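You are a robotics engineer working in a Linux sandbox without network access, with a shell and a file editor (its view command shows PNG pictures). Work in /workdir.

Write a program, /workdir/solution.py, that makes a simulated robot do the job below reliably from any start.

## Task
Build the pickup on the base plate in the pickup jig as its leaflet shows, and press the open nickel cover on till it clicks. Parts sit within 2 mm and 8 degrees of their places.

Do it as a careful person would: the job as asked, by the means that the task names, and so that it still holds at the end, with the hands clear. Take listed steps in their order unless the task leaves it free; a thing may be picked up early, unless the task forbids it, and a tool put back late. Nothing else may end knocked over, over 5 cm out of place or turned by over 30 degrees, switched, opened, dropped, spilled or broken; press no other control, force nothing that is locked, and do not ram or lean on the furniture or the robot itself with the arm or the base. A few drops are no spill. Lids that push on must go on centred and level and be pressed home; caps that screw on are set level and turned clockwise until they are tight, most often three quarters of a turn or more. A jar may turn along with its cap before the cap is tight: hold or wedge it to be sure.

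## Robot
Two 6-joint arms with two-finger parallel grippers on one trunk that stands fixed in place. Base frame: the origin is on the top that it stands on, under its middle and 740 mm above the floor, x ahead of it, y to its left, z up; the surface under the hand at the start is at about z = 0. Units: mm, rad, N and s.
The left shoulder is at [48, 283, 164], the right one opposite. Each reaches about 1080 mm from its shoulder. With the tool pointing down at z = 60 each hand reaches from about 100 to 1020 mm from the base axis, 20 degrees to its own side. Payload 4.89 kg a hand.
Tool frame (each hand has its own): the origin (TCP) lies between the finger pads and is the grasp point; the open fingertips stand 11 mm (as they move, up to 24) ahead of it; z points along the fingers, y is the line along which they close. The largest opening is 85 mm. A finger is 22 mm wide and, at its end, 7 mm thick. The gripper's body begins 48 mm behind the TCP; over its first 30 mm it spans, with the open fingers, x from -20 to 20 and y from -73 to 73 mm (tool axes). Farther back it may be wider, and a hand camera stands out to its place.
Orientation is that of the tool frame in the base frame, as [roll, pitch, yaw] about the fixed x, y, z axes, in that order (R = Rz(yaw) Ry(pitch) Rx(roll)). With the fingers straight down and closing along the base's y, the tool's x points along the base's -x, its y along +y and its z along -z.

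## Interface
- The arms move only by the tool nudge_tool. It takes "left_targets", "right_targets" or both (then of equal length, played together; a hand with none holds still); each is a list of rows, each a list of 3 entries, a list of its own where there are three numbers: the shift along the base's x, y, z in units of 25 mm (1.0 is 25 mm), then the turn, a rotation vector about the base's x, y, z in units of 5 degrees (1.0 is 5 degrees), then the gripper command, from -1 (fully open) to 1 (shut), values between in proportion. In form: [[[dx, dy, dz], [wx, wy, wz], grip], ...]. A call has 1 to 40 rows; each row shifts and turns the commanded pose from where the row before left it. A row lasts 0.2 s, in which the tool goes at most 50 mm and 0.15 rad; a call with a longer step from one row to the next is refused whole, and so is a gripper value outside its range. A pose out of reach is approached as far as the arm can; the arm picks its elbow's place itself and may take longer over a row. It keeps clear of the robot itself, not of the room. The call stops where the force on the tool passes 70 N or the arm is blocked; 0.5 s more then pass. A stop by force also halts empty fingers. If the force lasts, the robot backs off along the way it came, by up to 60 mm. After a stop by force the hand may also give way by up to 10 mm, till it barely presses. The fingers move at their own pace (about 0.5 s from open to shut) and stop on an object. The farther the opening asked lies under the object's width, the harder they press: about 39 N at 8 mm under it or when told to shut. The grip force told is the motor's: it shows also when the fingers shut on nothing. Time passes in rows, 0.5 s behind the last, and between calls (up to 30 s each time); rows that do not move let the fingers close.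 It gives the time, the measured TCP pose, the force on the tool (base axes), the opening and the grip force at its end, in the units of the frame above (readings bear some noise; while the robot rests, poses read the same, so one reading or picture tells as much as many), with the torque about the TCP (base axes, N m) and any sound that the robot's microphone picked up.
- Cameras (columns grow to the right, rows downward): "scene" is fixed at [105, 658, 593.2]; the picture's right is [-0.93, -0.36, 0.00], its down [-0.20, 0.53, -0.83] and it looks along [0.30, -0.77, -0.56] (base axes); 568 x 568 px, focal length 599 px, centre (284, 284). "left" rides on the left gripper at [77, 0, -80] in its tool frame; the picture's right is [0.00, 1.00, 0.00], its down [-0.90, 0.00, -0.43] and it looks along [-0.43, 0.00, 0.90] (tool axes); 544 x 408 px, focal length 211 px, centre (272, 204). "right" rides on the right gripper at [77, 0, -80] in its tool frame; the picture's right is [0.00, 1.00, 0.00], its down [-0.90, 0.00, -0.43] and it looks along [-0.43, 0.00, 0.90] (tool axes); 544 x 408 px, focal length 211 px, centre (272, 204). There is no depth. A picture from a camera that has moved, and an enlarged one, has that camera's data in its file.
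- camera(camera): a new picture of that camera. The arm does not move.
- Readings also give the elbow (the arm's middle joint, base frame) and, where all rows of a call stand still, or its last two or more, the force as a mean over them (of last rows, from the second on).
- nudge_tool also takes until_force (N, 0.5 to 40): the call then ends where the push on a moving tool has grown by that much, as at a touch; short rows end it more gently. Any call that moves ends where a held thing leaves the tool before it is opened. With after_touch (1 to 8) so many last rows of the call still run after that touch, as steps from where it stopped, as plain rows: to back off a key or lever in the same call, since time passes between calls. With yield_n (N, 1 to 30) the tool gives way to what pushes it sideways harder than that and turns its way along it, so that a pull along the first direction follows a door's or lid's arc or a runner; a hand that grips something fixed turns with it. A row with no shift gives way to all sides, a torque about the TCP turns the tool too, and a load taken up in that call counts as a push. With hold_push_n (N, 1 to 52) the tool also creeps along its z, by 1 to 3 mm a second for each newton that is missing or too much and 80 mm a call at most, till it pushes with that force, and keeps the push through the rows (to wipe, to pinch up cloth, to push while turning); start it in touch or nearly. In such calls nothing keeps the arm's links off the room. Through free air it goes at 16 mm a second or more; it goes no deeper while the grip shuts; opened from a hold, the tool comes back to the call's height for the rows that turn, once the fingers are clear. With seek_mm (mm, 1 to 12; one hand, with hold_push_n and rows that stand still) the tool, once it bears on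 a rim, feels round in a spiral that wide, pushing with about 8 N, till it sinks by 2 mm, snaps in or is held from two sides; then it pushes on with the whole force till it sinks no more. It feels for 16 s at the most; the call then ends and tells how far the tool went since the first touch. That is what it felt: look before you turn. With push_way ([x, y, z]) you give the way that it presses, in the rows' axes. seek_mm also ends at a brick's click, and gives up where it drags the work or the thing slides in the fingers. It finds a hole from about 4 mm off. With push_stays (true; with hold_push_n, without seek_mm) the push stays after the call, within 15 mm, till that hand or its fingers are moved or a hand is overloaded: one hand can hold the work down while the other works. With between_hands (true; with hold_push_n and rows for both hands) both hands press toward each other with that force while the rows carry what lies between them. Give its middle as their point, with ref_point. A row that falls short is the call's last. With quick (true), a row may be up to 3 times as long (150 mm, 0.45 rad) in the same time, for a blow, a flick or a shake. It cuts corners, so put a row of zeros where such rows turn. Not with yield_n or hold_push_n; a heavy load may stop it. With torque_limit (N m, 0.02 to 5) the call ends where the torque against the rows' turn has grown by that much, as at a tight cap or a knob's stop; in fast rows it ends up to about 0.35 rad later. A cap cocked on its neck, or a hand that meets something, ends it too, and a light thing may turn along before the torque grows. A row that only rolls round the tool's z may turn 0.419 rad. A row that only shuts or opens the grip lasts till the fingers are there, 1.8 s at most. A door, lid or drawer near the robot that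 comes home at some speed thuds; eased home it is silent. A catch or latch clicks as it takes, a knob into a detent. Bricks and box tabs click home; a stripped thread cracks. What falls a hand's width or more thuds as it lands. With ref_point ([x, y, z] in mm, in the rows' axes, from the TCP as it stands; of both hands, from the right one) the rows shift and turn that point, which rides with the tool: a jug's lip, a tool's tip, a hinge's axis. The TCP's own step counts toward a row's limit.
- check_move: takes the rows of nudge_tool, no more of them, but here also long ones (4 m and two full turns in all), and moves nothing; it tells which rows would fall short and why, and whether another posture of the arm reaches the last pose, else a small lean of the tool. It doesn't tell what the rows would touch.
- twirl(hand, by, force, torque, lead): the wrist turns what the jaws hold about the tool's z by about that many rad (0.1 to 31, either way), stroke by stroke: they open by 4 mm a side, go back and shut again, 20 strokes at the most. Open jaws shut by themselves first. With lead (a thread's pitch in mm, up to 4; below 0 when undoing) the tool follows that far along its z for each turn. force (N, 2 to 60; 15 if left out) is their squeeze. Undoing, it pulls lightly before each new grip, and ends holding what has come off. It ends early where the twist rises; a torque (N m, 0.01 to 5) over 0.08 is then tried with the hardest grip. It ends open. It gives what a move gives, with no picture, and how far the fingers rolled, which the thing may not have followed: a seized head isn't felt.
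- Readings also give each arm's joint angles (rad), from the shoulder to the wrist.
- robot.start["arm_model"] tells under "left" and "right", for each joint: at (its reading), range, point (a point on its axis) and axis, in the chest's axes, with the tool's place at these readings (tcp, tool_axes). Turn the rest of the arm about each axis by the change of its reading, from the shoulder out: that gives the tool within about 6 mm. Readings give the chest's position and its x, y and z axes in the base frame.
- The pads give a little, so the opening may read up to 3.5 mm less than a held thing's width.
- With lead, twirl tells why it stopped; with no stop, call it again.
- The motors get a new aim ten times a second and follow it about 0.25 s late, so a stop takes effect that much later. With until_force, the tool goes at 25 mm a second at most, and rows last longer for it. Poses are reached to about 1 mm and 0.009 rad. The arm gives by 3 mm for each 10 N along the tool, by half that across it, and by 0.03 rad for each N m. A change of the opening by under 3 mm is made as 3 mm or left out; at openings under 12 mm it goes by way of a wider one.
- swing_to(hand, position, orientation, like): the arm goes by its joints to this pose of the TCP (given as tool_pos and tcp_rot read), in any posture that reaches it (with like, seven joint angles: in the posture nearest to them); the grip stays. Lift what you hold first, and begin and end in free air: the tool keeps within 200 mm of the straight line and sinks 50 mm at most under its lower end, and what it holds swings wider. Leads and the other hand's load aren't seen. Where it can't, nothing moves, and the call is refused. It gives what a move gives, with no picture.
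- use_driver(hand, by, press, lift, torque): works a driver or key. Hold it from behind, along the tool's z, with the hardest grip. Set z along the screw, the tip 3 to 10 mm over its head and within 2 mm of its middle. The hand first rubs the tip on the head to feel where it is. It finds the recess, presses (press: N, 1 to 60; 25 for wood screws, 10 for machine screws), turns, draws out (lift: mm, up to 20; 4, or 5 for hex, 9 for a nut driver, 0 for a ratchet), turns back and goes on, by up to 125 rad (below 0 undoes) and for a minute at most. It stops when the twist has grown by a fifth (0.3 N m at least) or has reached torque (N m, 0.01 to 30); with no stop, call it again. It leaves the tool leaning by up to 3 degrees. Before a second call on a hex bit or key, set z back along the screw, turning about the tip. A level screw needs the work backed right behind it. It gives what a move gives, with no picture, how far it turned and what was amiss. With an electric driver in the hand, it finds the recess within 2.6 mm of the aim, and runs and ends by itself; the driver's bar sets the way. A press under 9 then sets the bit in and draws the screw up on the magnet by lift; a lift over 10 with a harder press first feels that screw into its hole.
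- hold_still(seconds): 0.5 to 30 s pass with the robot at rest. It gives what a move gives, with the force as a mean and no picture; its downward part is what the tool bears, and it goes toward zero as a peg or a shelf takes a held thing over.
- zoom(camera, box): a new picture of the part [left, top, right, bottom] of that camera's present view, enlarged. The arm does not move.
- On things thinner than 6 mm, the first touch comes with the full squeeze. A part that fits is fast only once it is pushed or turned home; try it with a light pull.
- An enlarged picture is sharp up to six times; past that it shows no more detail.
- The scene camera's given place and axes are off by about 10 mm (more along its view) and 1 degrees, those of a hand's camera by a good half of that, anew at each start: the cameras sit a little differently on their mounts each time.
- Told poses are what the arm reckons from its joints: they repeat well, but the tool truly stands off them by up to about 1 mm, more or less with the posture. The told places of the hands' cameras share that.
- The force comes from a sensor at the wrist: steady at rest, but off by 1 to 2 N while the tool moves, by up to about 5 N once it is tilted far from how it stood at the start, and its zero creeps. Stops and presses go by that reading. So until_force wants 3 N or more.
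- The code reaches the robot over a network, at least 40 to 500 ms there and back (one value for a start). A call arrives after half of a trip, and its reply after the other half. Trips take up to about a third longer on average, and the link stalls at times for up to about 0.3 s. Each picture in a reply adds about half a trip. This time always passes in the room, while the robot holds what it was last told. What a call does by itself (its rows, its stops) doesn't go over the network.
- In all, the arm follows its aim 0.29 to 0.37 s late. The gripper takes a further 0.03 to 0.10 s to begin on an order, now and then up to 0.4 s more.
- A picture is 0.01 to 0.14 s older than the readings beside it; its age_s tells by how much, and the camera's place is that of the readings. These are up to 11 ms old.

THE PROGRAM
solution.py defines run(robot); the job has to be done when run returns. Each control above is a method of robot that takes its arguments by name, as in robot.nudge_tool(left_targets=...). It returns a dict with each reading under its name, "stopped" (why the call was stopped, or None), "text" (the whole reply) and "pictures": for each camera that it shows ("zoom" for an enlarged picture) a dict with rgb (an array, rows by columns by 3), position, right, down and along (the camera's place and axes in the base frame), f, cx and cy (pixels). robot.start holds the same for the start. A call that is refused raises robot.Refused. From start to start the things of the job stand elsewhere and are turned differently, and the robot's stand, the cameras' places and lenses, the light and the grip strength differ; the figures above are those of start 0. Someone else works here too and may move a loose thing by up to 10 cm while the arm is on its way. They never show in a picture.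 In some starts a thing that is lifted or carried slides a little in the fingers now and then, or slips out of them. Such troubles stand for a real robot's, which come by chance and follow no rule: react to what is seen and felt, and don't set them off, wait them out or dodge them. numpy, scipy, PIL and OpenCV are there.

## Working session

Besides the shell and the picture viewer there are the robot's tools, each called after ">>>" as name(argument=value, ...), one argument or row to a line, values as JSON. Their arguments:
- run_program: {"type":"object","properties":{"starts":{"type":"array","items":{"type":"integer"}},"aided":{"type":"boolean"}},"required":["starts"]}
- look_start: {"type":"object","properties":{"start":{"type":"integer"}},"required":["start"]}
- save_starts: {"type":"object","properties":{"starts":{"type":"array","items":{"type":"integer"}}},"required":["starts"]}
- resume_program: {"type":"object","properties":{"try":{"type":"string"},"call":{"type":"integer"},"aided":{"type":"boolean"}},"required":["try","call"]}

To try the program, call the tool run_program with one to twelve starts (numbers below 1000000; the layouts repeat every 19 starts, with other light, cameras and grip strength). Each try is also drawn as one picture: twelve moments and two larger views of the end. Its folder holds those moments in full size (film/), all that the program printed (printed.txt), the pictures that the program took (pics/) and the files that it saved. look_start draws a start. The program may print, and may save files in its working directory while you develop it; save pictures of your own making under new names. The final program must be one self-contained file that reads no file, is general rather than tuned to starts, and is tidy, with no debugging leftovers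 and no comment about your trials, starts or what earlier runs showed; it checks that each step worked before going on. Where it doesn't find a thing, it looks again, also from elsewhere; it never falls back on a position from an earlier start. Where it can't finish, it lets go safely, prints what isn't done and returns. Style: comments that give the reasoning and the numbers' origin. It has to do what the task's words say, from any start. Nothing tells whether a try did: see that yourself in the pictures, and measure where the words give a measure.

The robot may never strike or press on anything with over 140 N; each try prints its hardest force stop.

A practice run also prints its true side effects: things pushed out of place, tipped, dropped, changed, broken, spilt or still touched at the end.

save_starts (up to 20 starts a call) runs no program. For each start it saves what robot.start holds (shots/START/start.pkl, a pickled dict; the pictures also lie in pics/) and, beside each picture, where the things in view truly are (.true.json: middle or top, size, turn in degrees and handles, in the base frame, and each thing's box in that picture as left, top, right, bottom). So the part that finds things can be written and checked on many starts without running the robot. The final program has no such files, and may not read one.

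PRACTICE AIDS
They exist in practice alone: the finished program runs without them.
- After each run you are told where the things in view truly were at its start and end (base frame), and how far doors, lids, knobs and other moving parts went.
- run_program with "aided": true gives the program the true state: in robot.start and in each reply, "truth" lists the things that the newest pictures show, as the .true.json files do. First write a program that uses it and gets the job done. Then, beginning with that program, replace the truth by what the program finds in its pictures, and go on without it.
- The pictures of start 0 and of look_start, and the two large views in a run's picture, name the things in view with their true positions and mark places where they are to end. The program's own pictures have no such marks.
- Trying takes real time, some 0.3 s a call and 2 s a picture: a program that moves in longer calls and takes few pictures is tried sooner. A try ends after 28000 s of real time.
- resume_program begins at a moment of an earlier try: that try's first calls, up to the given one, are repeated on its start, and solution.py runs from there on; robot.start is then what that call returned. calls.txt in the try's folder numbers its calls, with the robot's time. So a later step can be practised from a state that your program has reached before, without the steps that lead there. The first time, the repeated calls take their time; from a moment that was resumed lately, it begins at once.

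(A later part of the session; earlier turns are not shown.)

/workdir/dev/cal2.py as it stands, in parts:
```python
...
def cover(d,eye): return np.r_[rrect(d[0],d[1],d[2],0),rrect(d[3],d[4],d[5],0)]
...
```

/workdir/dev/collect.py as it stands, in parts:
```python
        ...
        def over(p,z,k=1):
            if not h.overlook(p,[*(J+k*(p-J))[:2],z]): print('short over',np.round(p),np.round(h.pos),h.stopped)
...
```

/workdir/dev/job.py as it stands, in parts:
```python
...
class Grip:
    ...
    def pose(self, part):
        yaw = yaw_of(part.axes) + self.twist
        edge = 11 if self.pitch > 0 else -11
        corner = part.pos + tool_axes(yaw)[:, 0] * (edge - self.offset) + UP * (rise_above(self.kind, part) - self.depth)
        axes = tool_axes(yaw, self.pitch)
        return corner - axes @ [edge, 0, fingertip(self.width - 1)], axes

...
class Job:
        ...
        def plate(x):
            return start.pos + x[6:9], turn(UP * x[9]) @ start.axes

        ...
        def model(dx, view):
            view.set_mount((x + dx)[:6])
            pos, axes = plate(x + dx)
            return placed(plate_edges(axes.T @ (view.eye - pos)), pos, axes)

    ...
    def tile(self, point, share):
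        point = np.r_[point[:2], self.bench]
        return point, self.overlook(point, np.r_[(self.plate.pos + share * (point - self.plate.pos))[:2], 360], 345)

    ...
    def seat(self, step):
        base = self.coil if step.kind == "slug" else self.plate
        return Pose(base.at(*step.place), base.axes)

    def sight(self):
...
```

```bash
cd /workdir; mkdir -p dev/old; cp dev/core.py dev/vis.py dev/job.py dev/old/; cat > dev/core.py <<'E'
"""Builds the pickup on the base plate in the pickup jig and clicks its cover on.

The leaflet's order is: bar magnet, a maple spacer on either side of it, black screw coil on the lead's side, cream
slug coil, six pole slugs, open nickel cover.

Pins, holes and cover leave less than 1 mm of play, while the cameras' given places are off by several millimetres.
So one arm does all the work, and first calibrates its hand camera on the base plate. Each part is then found by its
outline, measured again from close by, taken, measured in the fingers, lowered until it touches and checked in its
seat. A part that slips, slides or was moved is looked for anew, and set upright if it fell over.

Units are mm, N and degrees (rad in rotation vectors), in the robot's base frame. A part's frame lies in the middle of
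its top face, with x across it, y along it and z up. The sizes of the parts were measured in close-up pictures.
"""
from collections import Counter, namedtuple

import cv2
import numpy as np
from scipy import ndimage
from scipy.optimize import least_squares
from scipy.spatial.transform import Rotation

UP = np.array([0.0, 0.0, 1.0])
# From the robot's description: the tool's axes with the fingers down, and the hand camera's place and axes (right,
# down, along, as columns) in the tool frame.
DOWN = np.diag([-1.0, 1.0, -1.0])
CAMERA_AT = np.array([77.0, 0.0, -80.0])
CAMERA_AXES = np.array([[0, -0.9023, -0.431], [1, 0, 0], [0, -0.431, 0.9023]])


class Stuck(Exception):
    """The job cannot go on."""


class Lost(Exception):
    """The part is not where it was thought to be, and has to be looked for again."""


# ---------------------------------------------------------------------------------------------------------------------
# Geometry

class Pose:
    """A place and axes (as columns), with the score of the picture match that gave them."""

    def __init__(self, pos, axes, score=0.0):
        self.pos, self.axes, self.score = np.array(pos, float), axes, float(score)

    def at(self, *offset):
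        return self.pos + self.axes @ offset


def best(poses):
    return max(poses, key=lambda pose: pose.score)


def turn(vector):
    return Rotation.from_rotvec(vector).as_matrix()


def turn_vector(matrix):
    return Rotation.from_matrix(matrix).as_rotvec()


def about_z(degrees):
    return turn(UP * np.radians(degrees))


def tool_axes(yaw, pitch=0.0, roll=0.0):
    """Fingers down, then leaned: a negative pitch turns about the closing line and lifts the camera's side."""
    return about_z(yaw) @ DOWN @ turn(np.radians([roll, -pitch, 0]))


def yaw_of(axes):
    """The turn about the vertical, read from the y axis, which a pitch leaves level."""
    return np.degrees(np.arctan2(-axes[0, 1], axes[1, 1]))


def wrap(degrees, period=360.0):
    return (degrees + period / 2) % period - period / 2


def flat_distance(a, b):
    return np.hypot(a[0] - b[0], a[1] - b[1])


def fingertip(opening):
    """How far the fingertips stand ahead of the TCP: on their 57 mm links they swing from 24 mm (shut) to 11 mm."""
    return 24.0 - 57 + np.sqrt(57 ** 2 - (opening / 2 - 5.5) ** 2)


# ---------------------------------------------------------------------------------------------------------------------
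# Camera and arm

class View:
    """A picture with its camera. mount corrects the told camera pose: a shift and a turn, both in its own axes."""

    def __init__(self, picture, mount=np.zeros(6)):
        self.rgb = np.asarray(picture["rgb"])
        self.f = picture["f"]
        self.centre = np.array([picture["cx"], picture["cy"]]) - 0.5  # array indices are the pixels' middles
        u, _, vt = np.linalg.svd(np.array([picture[k] for k in ("right", "down", "along")], float).T)
        self.told = np.array(picture["position"], float), u @ vt  # the nearest true rotation to the rounded axes
        # The root makes an edge in the shade count about as much as one in the light; the blur takes out the grain.
        self.image = cv2.GaussianBlur(np.sqrt(self.rgb.astype(np.float32) + 8), (0, 0), 0.7)
        self.set_mount(mount)

    def set_mount(self, mount):
        eye, axes = self.told
        self.eye, self.axes = eye + axes @ mount[:3], axes @ turn(mount[3:6])

    def project(self, points):
        q = (points - self.eye) @ self.axes
        return q[..., :2] / np.maximum(q[..., 2:], 1.0) * self.f + self.centre

    def shows(self, points):
        pixels = self.project(points)
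        return ((pixels > 3) & (pixels < np.array(self.rgb.shape[1::-1]) - 4)).all(-1)


class Hand:
    """One arm with its gripper and camera, moved by absolute poses."""

    def __init__(self, robot, side):
        self.robot, self.side = robot, side
        self.base = np.array(robot.start["arm_model"][side]["point"][0][:2], float)  # the first joint's upright axis
        self.lens = robot.start["pictures"][side]
        self.mount = np.zeros(6)
        self.grip, self.loaded = -1.0, False
        self.read(robot.start)
        self.aim, self.aim_axes = self.pos, self.axes  # the commanded pose, from which the rows count

    def read(self, reply):
        self.pos = np.array(reply[self.side + "_tool_pos"], float)
        self.axes = Rotation.from_euler("xyz", reply[self.side + "_tcp_rot"]).as_matrix()
        self.width = reply[self.side + "_gripper_width"]
        self.squeeze = reply[self.side + "_gripper_force"]
        self.stopped = reply.get("stopped") or ""
        self.heard = reply.get("heard") or ""

    def heading(self, pos):
        """The yaw at which the last joint is in the middle of its range. The wrist is offset by 133 mm (arm model)."""
        d = pos[:2] - self.base
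        offset = np.arcsin(min(1.0, 133 / np.linalg.norm(d)))
        return np.degrees(np.arctan2(d[1], d[0]) + (offset if self.side == "left" else -offset))

    def keep_off(self, pos, distance):
        """pos, pushed out to that distance from the arm's base: nearer than 270 mm the elbow is at its stop."""
        d = pos[:2] - self.base
        return np.r_[self.base + d * max(1.0, distance / np.linalg.norm(d)), pos[2]]

    def rows_to(self, start, start_axes, end, end_axes, step):
        """Rows of at most step mm, bent round the arm's base and turning the way that the last joint allows."""
        def unwound(pos, axes):
            return self.heading(pos) + wrap(yaw_of(axes) - self.heading(pos))

        spin = unwound(end, end_axes) - unwound(start, start_axes)
        lean = turn_vector(end_axes @ (about_z(spin) @ start_axes).T)
        radius = min(320.0, *(np.linalg.norm(p[:2] - self.base) for p in (start, end)))
        way = np.array([self.keep_off(p, radius) for p in np.linspace(start, end, 50)])
        along = np.r_[0, np.cumsum(np.linalg.norm(np.diff(way, axis=0), axis=1) + 1e-9)]
        angle = np.hypot(np.radians(spin), np.linalg.norm(lean))
        most = 0.135 * max(1.0, step / 35)  # a played row may turn 0.15 rad; those for check_move may be longer
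        shares = np.linspace(0, 1, 1 + int(np.ceil(max(along[-1] / step, angle / most))))
        shifts = np.diff([np.interp(shares * along[-1], along, c) for c in way.T]).T
        turns = [turn(lean * s) @ about_z(spin * s) for s in shares]
        return [[(shift / 25).tolist(), (np.degrees(turn_vector(b @ a.T)) / 5).tolist(), self.grip]
                for shift, a, b in zip(shifts, turns, turns[1:])]

    def play(self, rows, **options):
        """Plays the rows, 40 to a call, and one at rest behind them in which the arm or the fingers catch up."""
        rows = rows + [[[0, 0, 0], [0, 0, 0], self.grip]]
        for k in range(0, len(rows), 40):
            self.read(self.robot.nudge_tool(**{self.side + "_targets": rows[k:k + 40]}, **options))
            if self.stopped:
                break

    def move(self, pos, axes=None, step=35.0, **options):
        """Goes to the pose, and tells whether it got there."""
        pos = np.array(pos, float)
        axes = self.aim_axes if axes is None else axes
        self.play(self.rows_to(self.aim, self.aim_axes, pos, axes, step), **options)
        # The commanded pose is not told, and a stop resets it. The arm follows it in steps of about 1 mm and 0.009 rad,
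        # so it lies within half a step of the measured pose; taking 0.8 of the gap keeps errors from adding up.
        self.aim = self.pos + 0.8 * np.clip(pos - self.pos, -0.55, 0.55)
        self.aim_axes = turn(0.8 * np.clip(turn_vector(axes @ self.axes.T), -0.005, 0.005)) @ self.axes
        # Emptied fingers stop squeezing, or meet each other: the thinnest part is 4 mm wide.
        if self.loaded and (self.squeeze < 3 or self.width < 2 or "left the tool" in self.stopped):
            raise Lost("the part slipped out of the fingers")
        return not self.stopped and np.linalg.norm(pos - self.pos) < 3

    def reaches(self, *poses):
        starts = ((self.aim, self.aim_axes),) + poses
        rows = [row for a, b in zip(starts, poses) for row in self.rows_to(*a, *b, 80.0)]
        return "fall short" not in self.robot.check_move(**{self.side + "_targets": rows})["text"]

    def open_to(self, width):
        self.grip = float(np.clip(1 - width / 42.5, -1, 1))  # -1 is 85 mm, 1 is shut
        self.play([])

    def overlook(self, point, eye):
        """Brings the camera to eye with the fingers pointing at point, which then shows clear of them."""
        point = np.asarray(point, float)
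        eye = self.keep_off(np.asarray(eye, float), 280.0)
        axes = turn(np.cross(-UP, (point - eye) / np.linalg.norm(point - eye))) @ DOWN
        self.move(eye - axes @ CAMERA_AT, axes)

    def picture(self):
        return View(self.robot.camera(camera=self.side)["pictures"][self.side], self.mount)

    def look(self, point, span):
        """An enlarged picture, span mm wide, round the point. More than six times would show no more."""
        axes = self.axes @ CAMERA_AXES
        eye = self.pos + self.axes @ CAMERA_AT + axes @ self.mount[:3]
        q = (axes @ turn(self.mount[3:])).T @ (np.asarray(point) - eye)
        size = np.array(self.lens["rgb"].shape[1::-1], float)
        half = size * np.clip(span * self.lens["f"] / q[2] / size[0], 1 / 6, 1) / 2
        middle = np.clip(q[:2] / q[2] * self.lens["f"] + size / 2, half, size - half)
        reply = self.robot.zoom(camera=self.side, box=[*(middle - half), *(middle + half)])
        return View(reply["pictures"]["zoom"], self.mount)
E
cat > dev/vis.py <<'E'


# ---------------------------------------------------------------------------------------------------------------------
# What the things look like. Their metal mirrors the room, so they are told by their edges rather than their colour.
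# A shape is an array with a row for each point on an edge: its place, then the edge's direction there.

POLES = np.arange(-25.0, 26.0, 10.0)  # six poles along a coil, 10 mm apart
LYING = turn([np.pi / 2, 0, 0])


def line(a, b, count, trim=0.5):
    a, b = np.array(a, float), np.array(b, float)
    way = (b - a) / np.linalg.norm(b - a)
    return np.c_[np.linspace(a + trim * way, b - trim * way, count), np.tile(way, (count, 1))]


def arc(centre, radius, count, start=0.0, end=2 * np.pi):
    a = start + (np.arange(count) + 0.5) / count * (end - start)
    flat = np.zeros(count)
    return np.c_[np.c_[np.cos(a), np.sin(a), flat] * radius + centre, -np.sin(a), np.cos(a), flat]


def outline(a, b, radius, counts, z=0.0):
    """A rounded rectangle of half sizes a and b; counts are the points on an end, a side and a corner."""
    across, along, corner = counts
    edges = []
    for k, (i, j) in enumerate(((1, 1), (-1, 1), (-1, -1), (1, -1))):
        edges.append(arc([i * (a - radius), j * (b - radius), z], radius, corner, k * np.pi / 2, (k + 1) * np.pi / 2))
    for s in (1, -1):
        edges.append(line([s * a, -s * b, z], [s * a, s * b, z], along, radius + 0.6))
        edges.append(line([s * a, s * b, z], [-s * a, s * b, z], across, radius + 0.6))
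    return np.vstack(edges)


def flanks(centre, radius, low, high, eye, count):
    """The two sides of an upright cylinder as they show from eye."""
    way = np.array([eye[1] - centre[1], centre[0] - eye[0]])
    way *= radius / max(np.linalg.norm(way), 1e-9)
    return np.vstack([line([*(centre + way), low], [*(centre + way), high], count),
                      line([*(centre - way), high], [*(centre - way), low], count)])


def placed(edges, pos, axes):
    return np.c_[edges[:, :3] @ axes.T + pos, edges[:, 3:] @ axes.T]


def plate_edges(eye):
    """The base plate, 41.2 x 72.8 mm, and the four pins that take the coils."""
    pins = [flanks(np.array([a * 9.0, b * 30.5]), 1.17, 1.2, 9.3, eye, 10) for a in (-1, 1) for b in (-1, 1)]
    return np.vstack([outline(20.58, 36.38, 0.4, (20, 36, 0))] + pins)


def coil_edges(pole=0.0, lift=0.0):
    """A coil's flange, 17.7 x 68 mm, with its pin holes and, given their radius, its screw heads or slug holes."""
    poles = [arc([0, y, lift], pole, 14) for y in POLES if pole]
    pin_holes = [arc([0, y, 0], 1.56, 8) for y in (-30.5, 30.5)]
    return np.vstack([outline(8.86, 34.0, 8.2, (1, 20, 6))] + poles + pin_holes)


def tipped_coil_edges(eye):
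    """A coil on its side: the upper rims of its two 1.4 mm flanges, and the winding's ends between them."""
    rim = np.array([edge for edge in outline(8.86, 34.0, 8.2, (1, 10, 3)) if edge[0] > 1])
    flanges = [placed(rim, [u, 0, -8.86], turn([0, -np.pi / 2, 0])) for u in (-5.5, -4.1, 4.1, 5.5)]
    return np.vstack(flanges + [line([-4, v, -8.86], [4, v, -8.86], 12) for v in (-33.3, 33.3)])


def cover_edges(window):
    """The cover's rim, 41.3 x 73 mm, and its opening, which lies at the bottom when the cover is overturned."""
    return np.r_[outline(20.67, 36.5, 4.1, (14, 24, 3)), outline(15.67, 32.35, 2.0, (14, 24, 2), window)]


def slug_edges(eye):
    """A slug, 4.9 x 14 mm with 0.8 mm chamfers, about its middle: the ends and sides that show from eye."""
    near, side = np.copysign(1.0, eye[2]), np.arctan2(eye[1], eye[0])
    end_on = abs(eye[2]) / np.linalg.norm(eye)
    end = [arc([0, 0, 7 * near], 1.6, 14), arc([0, 0, 6.2 * near], 2.44, 14)]
    sides = [flanks(np.zeros(2), 2.44, -6.2, 6.2, eye, 12), arc([0, 0, -6.2 * near], 2.44, 8, side - 1.1, side + 1.1)]
    if end_on > 0.6:
        return np.vstack(end if end_on > 0.99 else end + sides)
    return np.vstack(sides + [arc([0, 0, 7 * near], 1.6, 6, side + 1.9, side + 4.4),
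                              arc([0, 0, 6.2 * near], 2.44, 6, side - 1.0, side + 1.0),
                              arc([0, 0, -7 * near], 1.6, 6, side - 1.2, side + 1.2)])


def standing_slug_edges(eye):
    return slug_edges(eye + 7 * UP) - [0, 0, 7, 0, 0, 0]


def finger_edges(eye):
    """The camera-side faces of both fingers, 22 mm wide and 20 mm open, from the middle between their tips."""
    edges = [line([11, s * y, 8], [11, s * y, 35], 14) for s in (-1, 1) for y in (11.6, 16.6)]
    return np.vstack(edges + [line([11, s * 11.6, z], [11, s * 16.6, z], 8) for s in (-1, 1) for z in (4.0, 37.5)])


# Each shape as a function of the camera's place in the thing's frame.
EDGES = {
    # The jig's board, 80 x 127 mm and 14 mm under the plate's top, with the plate in its middle.
    "jig": lambda eye: np.r_[outline(40.0, 63.5, 1.0, (14, 22, 0), -14.0), outline(20.58, 36.38, 0.4, (8, 14, 0))],
    "plate": plate_edges,
    "plate's free half": lambda eye: np.array([edge for edge in plate_edges(eye) if edge[0] < -2]),
    "fingers": finger_edges,
    "magnet": lambda eye: outline(6.25, 31.0, 0.2, (10, 20, 0)),
    "spacer": lambda eye: outline(4.04, 27.0, 0.2, (10, 20, 0)),
    "black coil": lambda eye: coil_edges(2.83, 0.4),
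    "cream coil": lambda eye: coil_edges(2.68, 0.0),
    "cover": lambda eye: cover_edges(0.0),
    "slug": standing_slug_edges,
    "held slug": lambda eye: np.array([edge for edge in standing_slug_edges(eye) if not -9 < edge[2] < 0]),
    "slug top": lambda eye: np.r_[arc([0, 0, 0], 1.6, 14), arc([0, 0, -0.8], 2.44, 14)],
    # The ways in which a fallen part can come to lie.
    "tumbled slug": lambda eye: placed(slug_edges(eye @ LYING), 0, LYING),
    "tipped magnet": lambda eye: outline(2.0, 31.0, 0.2, (8, 20, 0)),
    "tipped spacer": lambda eye: outline(2.0, 27.0, 0.2, (8, 20, 0)),
    "tipped coil": tipped_coil_edges,
    "tipped cover": lambda eye: outline(8.55, 35.7, 0.2, (12, 24, 0)),
    "overturned coil": lambda eye: coil_edges(),
    "overturned cover": lambda eye: cover_edges(-16.5),
}


# ---------------------------------------------------------------------------------------------------------------------
# Finding shapes in pictures: match searches coarsely, fit then settles on the edges to a fraction of a pixel.

def flatten(view, centre, half, cell):
    """The picture redrawn on a level grid round centre, as if seen from straight above: grid, image, what shows."""
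    ticks = [np.arange(-n, n + 1) * cell for n in np.ceil(np.broadcast_to(half, 2) / cell).astype(int)]
    grid = np.stack(np.meshgrid(*ticks, [0.0], indexing="ij"), -1)[:, :, 0] + centre
    pixels = view.project(grid).astype(np.float32)
    coarser = cell * view.f / max((centre - view.eye) @ view.axes[:, 2], 50.0)  # pixels to a cell; blur against alias
    image = cv2.GaussianBlur(view.image, (0, 0), 0.4 * coarser) if coarser > 1.4 else view.image
    flat = cv2.remap(image, pixels[..., 0], pixels[..., 1], cv2.INTER_LINEAR, borderMode=cv2.BORDER_REPLICATE)
    return grid, flat, view.shows(grid)


def directions(flat, faint=0.15):
    """Edge directions as doubled angles, so light on dark equals dark on light; of length 1 once well over faint."""
    gx, gy = cv2.Sobel(flat, -1, 0, 1, scale=1 / 8), cv2.Sobel(flat, -1, 1, 0, scale=1 / 8)
    field = np.dstack([(gx * gx - gy * gy).sum(2), (2 * gx * gy).sum(2)])
    return field / (np.linalg.norm(field, axis=2, keepdims=True) + np.float32(faint ** 2))


def match(views, kind, centre, half, turns, cell, count=1):
    """The count best poses within half of centre, at its height. The score is 1 where all edges run as the shape's."""
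    centre = np.asarray(centre, float)
    rim = int(np.ceil((20 if "slug" in kind else 90 if kind == "jig" else 48) / cell))  # the shape's reach, in cells
    scores = 0
    for view in views:
        grid, flat, shown = flatten(view, centre, np.add(half, rim * cell), cell)
        field = directions(flat) * shown[..., None]
        maps = []
        for axes in turns:
            # Points above or below the grid are cast onto it along their lines of sight.
            edges = placed(EDGES[kind](axes.T @ (view.eye - centre)), centre, axes)
            a, b = (view.eye + (p - view.eye) * (centre[2] - view.eye[2]) / (p[:, 2:] - view.eye[2]) - centre
                    for p in (edges[:, :3], edges[:, :3] + 0.05 * edges[:, 3:]))
            along = (b - a)[:, :2] @ [1, 1j]
            doubled = -(along / (np.abs(along) + 1e-12)) ** 2 / len(along)
            stamp = np.zeros((2 * rim + 1, 2 * rim + 1, 2), np.float32)
            cells = np.clip(np.round(a[:, :2] / cell).astype(int) + rim, 0, 2 * rim)
            np.add.at(stamp, tuple(cells.T), np.c_[doubled.real, doubled.imag])
            maps.append(cv2.matchTemplate(field, stamp, cv2.TM_CCORR))
        scores = scores + np.array(maps) / len(views)
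    peaks, which = scores.max(0), scores.argmax(0)
    found = []
    for _ in range(count):
        i, j = np.unravel_index(peaks.argmax(), peaks.shape)
        found.append(Pose(grid[i + rim, j + rim], turns[which[i, j]], peaks[i, j]))
        cv2.circle(peaks, (int(j), int(i)), int(10 / cell), -1.0, -1)  # within 10 mm it would be the same thing again
    return found


def nearest_edges(view, pixels, normals, reach):
    """For each pixel: how far along its normal the likeliest edge within reach lies, and a weight from 0 to 1."""
    steps = np.arange(-reach - 2, reach + 2.01, 0.5)
    along = np.c_[-normals[:, 1], normals[:, 0]]
    profile = 0
    for side in (-1.5, 0, 1.5):  # three cuts side by side average the grain out
        at = (pixels[:, None] + steps[:, None] * normals[:, None] + side * along[:, None]).astype(np.float32)
        profile = profile + cv2.remap(view.image, at[..., 0], at[..., 1], cv2.INTER_LINEAR,
                                      borderMode=cv2.BORDER_REPLICATE) / 3
    slope, steps = np.linalg.norm(profile[:, 2:] - profile[:, :-2], axis=2), steps[1:-1]
    middle = slope[:, 1:-1]
    peaks = (middle >= slope[:, :-2]) & (middle > slope[:, 2:])
    merit = peaks * np.sqrt(middle) * np.exp(-0.5 * (steps[1:-1] / reach) ** 2)  # strong and near
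    chosen, rows = merit.argmax(1) + 1, np.arange(len(pixels))
    a, b, c = (slope[rows, chosen + k] for k in (-1, 0, 1))
    offsets = steps[chosen] + 0.25 * (a - c) / np.minimum(a - 2 * b + c, -1e-6)  # the top of a parabola through them
    return offsets, np.clip((b - 0.12) / 0.3, 0, 1) * (merit.max(1) > 0)  # grain alone gives slopes of about 0.1


def adjust(model, spread, views, reaches):
    """The x with which the edges model(x, view) lie on those of the pictures, and the share that lies within a pixel.

    spread is how far each entry of x is expected to be off (0 holds it). There is a round for each of the reaches.
    """
    spread = np.array(spread, float)
    free = np.flatnonzero(spread)
    x = np.zeros(len(spread))
    for reach in reaches:
        slopes, offsets, weights = [], [], []
        for view in views:
            edges = model(x, view)
            pixels = view.project(edges[:, :3])
            along = view.project(edges[:, :3] + 0.05 * edges[:, 3:]) - pixels
            normals = np.c_[along[:, 1], -along[:, 0]] / (np.linalg.norm(along, axis=1, keepdims=True) + 1e-12)
            shown = view.shows(edges[:, :3])
            offset, weight = nearest_edges(view, pixels, normals, reach)
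            nudged = [view.project(model(x + 1e-3 * spread * (np.arange(len(x)) == i), view)[:, :3]) for i in free]
            slopes.append((1e3 * ((np.array(nudged) - pixels) * normals).sum(2)).T[shown])
            offsets.append(offset[shown])
            weights.append(weight[shown])
        slopes, offsets, weights = np.vstack(slopes), np.concatenate(offsets), np.concatenate(weights)
        step = np.zeros(len(free))
        for _ in range(8):  # reweighted least squares: the edges of shadows and reflections drop out
            w = weights / (1 + ((offsets - slopes @ step) / max(0.5, reach / 4)) ** 2) ** 2
            step = np.linalg.solve((slopes.T * w) @ slopes + np.eye(len(free)),
                                   (slopes.T * w) @ offsets - x[free] / spread[free])
        x[free] += step * spread[free]
    agree = (np.abs(offsets - slopes @ step) < 1.0) * weights
    return x, agree.sum() / max(len(agree), 20)


def fit(views, kind, pose, spread, reaches=(5, 3, 2, 2)):
    """Refines a pose. spread: its expected errors along the base's axes (mm), then about its own (rad)."""
    shapes = {view: EDGES[kind](pose.axes.T @ (view.eye - pose.pos)) for view in views}

    def moved(x):
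        return pose.pos + x[:3], pose.axes @ turn(x[3:])

    x, quality = adjust(lambda x, view: placed(shapes[view], *moved(x)), spread, views, reaches)
    return Pose(*moved(x), quality)


def triangulate(views, kind, pose):
    """The pose where the lines of sight of two views pass each other.

    The told arm poses are off by up to 1 mm, so the lines miss; the second camera is shifted to make them meet.
    """
    alone = [best(fit([view], kind, Pose(pose.at(u, v, 0), pose.axes), [1, 1, 0, 0, 0, 0.03], (3, 2, 2))
                  for u in (0, -1, 1) for v in (0, -1, 1)) for view in views]
    rays = [(view.eye - part.pos) / (view.eye - part.pos)[2] for view, part in zip(views, alone)]
    apart, parallax = alone[1].pos - alone[0].pos, rays[0] - rays[1]
    higher = apart @ parallax / (parallax @ parallax + 1e-3)
    views[1].eye = views[1].eye - (apart - higher * parallax)
    return Pose(alone[0].pos + higher * rays[0], alone[0].axes)


def glints(view, centre, half):
    """Spots under 7 mm across that stand out in blue, as steel does on wood: from afar a slug has hardly an outline."""
    grid, flat, shown = flatten(view, centre, half, 0.5)
    blue = ndimage.gaussian_filter(flat[..., 2], 1.5)
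    shine = blue / ndimage.grey_opening(blue, 15)
    return grid[shown & (shine > 1.12) & (shine == ndimage.maximum_filter(shine, 21))]


def colours(view, points):
    pixels = view.project(np.asarray(points, float)).astype(np.float32)[None]
    return cv2.remap(view.image, pixels[..., 0], pixels[..., 1], cv2.INTER_LINEAR,
                     borderMode=cv2.BORDER_REPLICATE)[0] ** 2 - 8


def colour(view, points):
    return np.median(colours(view, points), axis=0)


def blueness(rgb):
    """Blue over red. Only ratios of it are used, since the cameras' colour casts differ."""
    return (rgb[..., 2] + 5) / (rgb[..., 0] + 5)
E
```

```text
(no output)
```

```bash
cd /workdir; ls; ls dev dev/old; wc -l dev/*.py; cat dev/core.py
```

```text
dev
pics
runs
shots
solution.py
start0
tools_ls.py
dev:
cal0.py
cal1.py
cal2.py
collect.py
core.py
core1.py
job.py
job1.py
lg.sh
lib0.py
log.py
m0.npy
m2_0.npy
m2_1.npy
mech.py
mk.sh
mont.py
mounts.pkl
off.py
old
plot.py
pv.py
reconf.py
res.py
sm.py
tr.py
vis.py
vis0.py
vis1.py

dev/old:
core.py
job.py
vis.py
    28 dev/cal0.py
    25 dev/cal1.py
    36 dev/cal2.py
    54 dev/collect.py
   218 dev/core.py
   145 dev/core1.py
   620 dev/job.py
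   380 dev/job1.py
    34 dev/lib0.py
    95 dev/log.py
   125 dev/mech.py
     8 dev/mont.py
    36 dev/off.py
    12 dev/plot.py
     7 dev/pv.py
    22 dev/reconf.py
    25 dev/res.py
    24 dev/sm.py
     9 dev/tr.py
   268 dev/vis.py
    69 dev/vis0.py
   187 dev/vis1.py
  2427 total
"""Builds the pickup on the base plate in the pickup jig and clicks its cover on.

The leaflet's order is: bar magnet, a maple spacer on either side of it, black screw coil on the lead's side, cream
slug coil, six pole slugs, open nickel cover.

Pins, holes and cover leave less than 1 mm of play, while the cameras' given places are off by several millimetres.
So one arm does all the work, and first calibrates its hand camera on the base plate. Each part is then found by its
outline, measured again from close by, taken, measured in the fingers, lowered until it touches and checked in its
seat. A part that slips, slides or was moved is looked for anew, and set upright if it fell over.

Units are mm, N and degrees (rad in rotation vectors), in the robot's base frame. A part's frame lies in the middle of
its top face, with x across it, y along it and z up. The sizes of the parts were measured in close-up pictures.
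"""
from collections import Counter, namedtuple

import cv2
import numpy as np
from scipy import ndimage
from scipy.optimize import least_squares
from scipy.spatial.transform import Rotation

UP = np.array([0.0, 0.0, 1.0])
# From the robot's description: the tool's axes with the fingers down, and the hand camera's place and axes (right,
# down, along, as columns) in the tool frame.
DOWN = np.diag([-1.0, 1.0, -1.0])
CAMERA_AT = np.array([77.0, 0.0, -80.0])
CAMERA_AXES = np.array([[0, -0.9023, -0.431], [1, 0, 0], [0, -0.431, 0.9023]])


class Stuck(Exception):
    """The job cannot go on."""


class Lost(Exception):
    """The part is not where it was thought to be, and has to be looked for again."""


# ---------------------------------------------------------------------------------------------------------------------
# Geometry

class Pose:
    """A place and axes (as columns), with the score of the picture match that gave them."""

    def __init__(self, pos, axes, score=0.0):
        self.pos, self.axes, self.score = np.array(pos, float), axes, float(score)

    def at(self, *offset):
        return self.pos + self.axes @ offset


def best(poses):
    return max(poses, key=lambda pose: pose.score)


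def turn(vector):
    return Rotation.from_rotvec(vector).as_matrix()


def turn_vector(matrix):
    return Rotation.from_matrix(matrix).as_rotvec()


def about_z(degrees):
    return turn(UP * np.radians(degrees))


def tool_axes(yaw, pitch=0.0, roll=0.0):
    """Fingers down, then leaned: a negative pitch turns about the closing line and lifts the camera's side."""
    return about_z(yaw) @ DOWN @ turn(np.radians([roll, -pitch, 0]))


def yaw_of(axes):
    """The turn about the vertical, read from the y axis, which a pitch leaves level."""
    return np.degrees(np.arctan2(-axes[0, 1], axes[1, 1]))


def wrap(degrees, period=360.0):
    return (degrees + period / 2) % period - period / 2


def flat_distance(a, b):
    return np.hypot(a[0] - b[0], a[1] - b[1])


def fingertip(opening):
    """How far the fingertips stand ahead of the TCP: on their 57 mm links they swing from 24 mm (shut) to 11 mm."""
    return 24.0 - 57 + np.sqrt(57 ** 2 - (opening / 2 - 5.5) ** 2)


# ---------------------------------------------------------------------------------------------------------------------
# Camera and arm

class View:
    """A picture with its camera. mount corrects the told camera pose: a shift and a turn, both in its own axes."""

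    def __init__(self, picture, mount=np.zeros(6)):
        self.rgb = np.asarray(picture["rgb"])
        self.f = picture["f"]
        self.centre = np.array([picture["cx"], picture["cy"]]) - 0.5  # array indices are the pixels' middles
        u, _, vt = np.linalg.svd(np.array([picture[k] for k in ("right", "down", "along")], float).T)
        self.told = np.array(picture["position"], float), u @ vt  # the nearest true rotation to the rounded axes
        # The root makes an edge in the shade count about as much as one in the light; the blur takes out the grain.
        self.image = cv2.GaussianBlur(np.sqrt(self.rgb.astype(np.float32) + 8), (0, 0), 0.7)
        self.set_mount(mount)

    def set_mount(self, mount):
        eye, axes = self.told
        self.eye, self.axes = eye + axes @ mount[:3], axes @ turn(mount[3:6])

    def project(self, points):
        q = (points - self.eye) @ self.axes
        return q[..., :2] / np.maximum(q[..., 2:], 1.0) * self.f + self.centre

    def shows(self, points):
        pixels = self.project(points)
        return ((pixels > 3) & (pixels < np.array(self.rgb.shape[1::-1]) - 4)).all(-1)


class Hand:
    """One arm with its gripper and camera, moved by absolute poses."""

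    def __init__(self, robot, side):
        self.robot, self.side = robot, side
        self.base = np.array(robot.start["arm_model"][side]["point"][0][:2], float)  # the first joint's upright axis
        self.lens = robot.start["pictures"][side]
        self.mount = np.zeros(6)
        self.grip, self.loaded = -1.0, False
        self.read(robot.start)
        self.aim, self.aim_axes = self.pos, self.axes  # the commanded pose, from which the rows count

    def read(self, reply):
        self.pos = np.array(reply[self.side + "_tool_pos"], float)
        self.axes = Rotation.from_euler("xyz", reply[self.side + "_tcp_rot"]).as_matrix()
        self.width = reply[self.side + "_gripper_width"]
        self.squeeze = reply[self.side + "_gripper_force"]
        self.stopped = reply.get("stopped") or ""
        self.heard = reply.get("heard") or ""

    def heading(self, pos):
        """The yaw at which the last joint is in the middle of its range. The wrist is offset by 133 mm (arm model)."""
        d = pos[:2] - self.base
        offset = np.arcsin(min(1.0, 133 / np.linalg.norm(d)))
        return np.degrees(np.arctan2(d[1], d[0]) + (offset if self.side == "left" else -offset))

    def keep_off(self, pos, distance):
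        """pos, pushed out to that distance from the arm's base: nearer than 270 mm the elbow is at its stop."""
        d = pos[:2] - self.base
        return np.r_[self.base + d * max(1.0, distance / np.linalg.norm(d)), pos[2]]

    def rows_to(self, start, start_axes, end, end_axes, step):
        """Rows of at most step mm, bent round the arm's base and turning the way that the last joint allows."""
        def unwound(pos, axes):
            return self.heading(pos) + wrap(yaw_of(axes) - self.heading(pos))

        spin = unwound(end, end_axes) - unwound(start, start_axes)
        lean = turn_vector(end_axes @ (about_z(spin) @ start_axes).T)
        radius = min(320.0, *(np.linalg.norm(p[:2] - self.base) for p in (start, end)))
        way = np.array([self.keep_off(p, radius) for p in np.linspace(start, end, 50)])
        along = np.r_[0, np.cumsum(np.linalg.norm(np.diff(way, axis=0), axis=1) + 1e-9)]
        angle = np.hypot(np.radians(spin), np.linalg.norm(lean))
        most = 0.135 * max(1.0, step / 35)  # a played row may turn 0.15 rad; those for check_move may be longer
        shares = np.linspace(0, 1, 1 + int(np.ceil(max(along[-1] / step, angle / most))))
        shifts = np.diff([np.interp(shares * along[-1], along, c) for c in way.T]).T
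        turns = [turn(lean * s) @ about_z(spin * s) for s in shares]
        return [[(shift / 25).tolist(), (np.degrees(turn_vector(b @ a.T)) / 5).tolist(), self.grip]
                for shift, a, b in zip(shifts, turns, turns[1:])]

    def play(self, rows, **options):
        """Plays the rows, 40 to a call, and one at rest behind them in which the arm or the fingers catch up."""
        rows = rows + [[[0, 0, 0], [0, 0, 0], self.grip]]
        for k in range(0, len(rows), 40):
            self.read(self.robot.nudge_tool(**{self.side + "_targets": rows[k:k + 40]}, **options))
            if self.stopped:
                break

    def move(self, pos, axes=None, step=35.0, **options):
        """Goes to the pose, and tells whether it got there."""
        pos = np.array(pos, float)
        axes = self.aim_axes if axes is None else axes
        self.play(self.rows_to(self.aim, self.aim_axes, pos, axes, step), **options)
        # The commanded pose is not told, and a stop resets it. The arm follows it in steps of about 1 mm and 0.009 rad,
        # so it lies within half a step of the measured pose; taking 0.8 of the gap keeps errors from adding up.
        self.aim = self.pos + 0.8 * np.clip(pos - self.pos, -0.55, 0.55)
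        self.aim_axes = turn(0.8 * np.clip(turn_vector(axes @ self.axes.T), -0.005, 0.005)) @ self.axes
        # Emptied fingers stop squeezing, or meet each other: the thinnest part is 4 mm wide.
        if self.loaded and (self.squeeze < 3 or self.width < 2 or "left the tool" in self.stopped):
            raise Lost("the part slipped out of the fingers")
        return not self.stopped and np.linalg.norm(pos - self.pos) < 3

    def reaches(self, *poses):
        starts = ((self.aim, self.aim_axes),) + poses
        rows = [row for a, b in zip(starts, poses) for row in self.rows_to(*a, *b, 80.0)]
        return "fall short" not in self.robot.check_move(**{self.side + "_targets": rows})["text"]

    def open_to(self, width):
        self.grip = float(np.clip(1 - width / 42.5, -1, 1))  # -1 is 85 mm, 1 is shut
        self.play([])

    def overlook(self, point, eye):
        """Brings the camera to eye with the fingers pointing at point, which then shows clear of them."""
        point = np.asarray(point, float)
        eye = self.keep_off(np.asarray(eye, float), 280.0)
        axes = turn(np.cross(-UP, (point - eye) / np.linalg.norm(point - eye))) @ DOWN
        self.move(eye - axes @ CAMERA_AT, axes)

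    def picture(self):
        return View(self.robot.camera(camera=self.side)["pictures"][self.side], self.mount)

    def look(self, point, span):
        """An enlarged picture, span mm wide, round the point. More than six times would show no more."""
        axes = self.axes @ CAMERA_AXES
        eye = self.pos + self.axes @ CAMERA_AT + axes @ self.mount[:3]
        q = (axes @ turn(self.mount[3:])).T @ (np.asarray(point) - eye)
        size = np.array(self.lens["rgb"].shape[1::-1], float)
        half = size * np.clip(span * self.lens["f"] / q[2] / size[0], 1 / 6, 1) / 2
        middle = np.clip(q[:2] / q[2] * self.lens["f"] + size / 2, half, size - half)
        reply = self.robot.zoom(camera=self.side, box=[*(middle - half), *(middle + half)])
        return View(reply["pictures"]["zoom"], self.mount)
```

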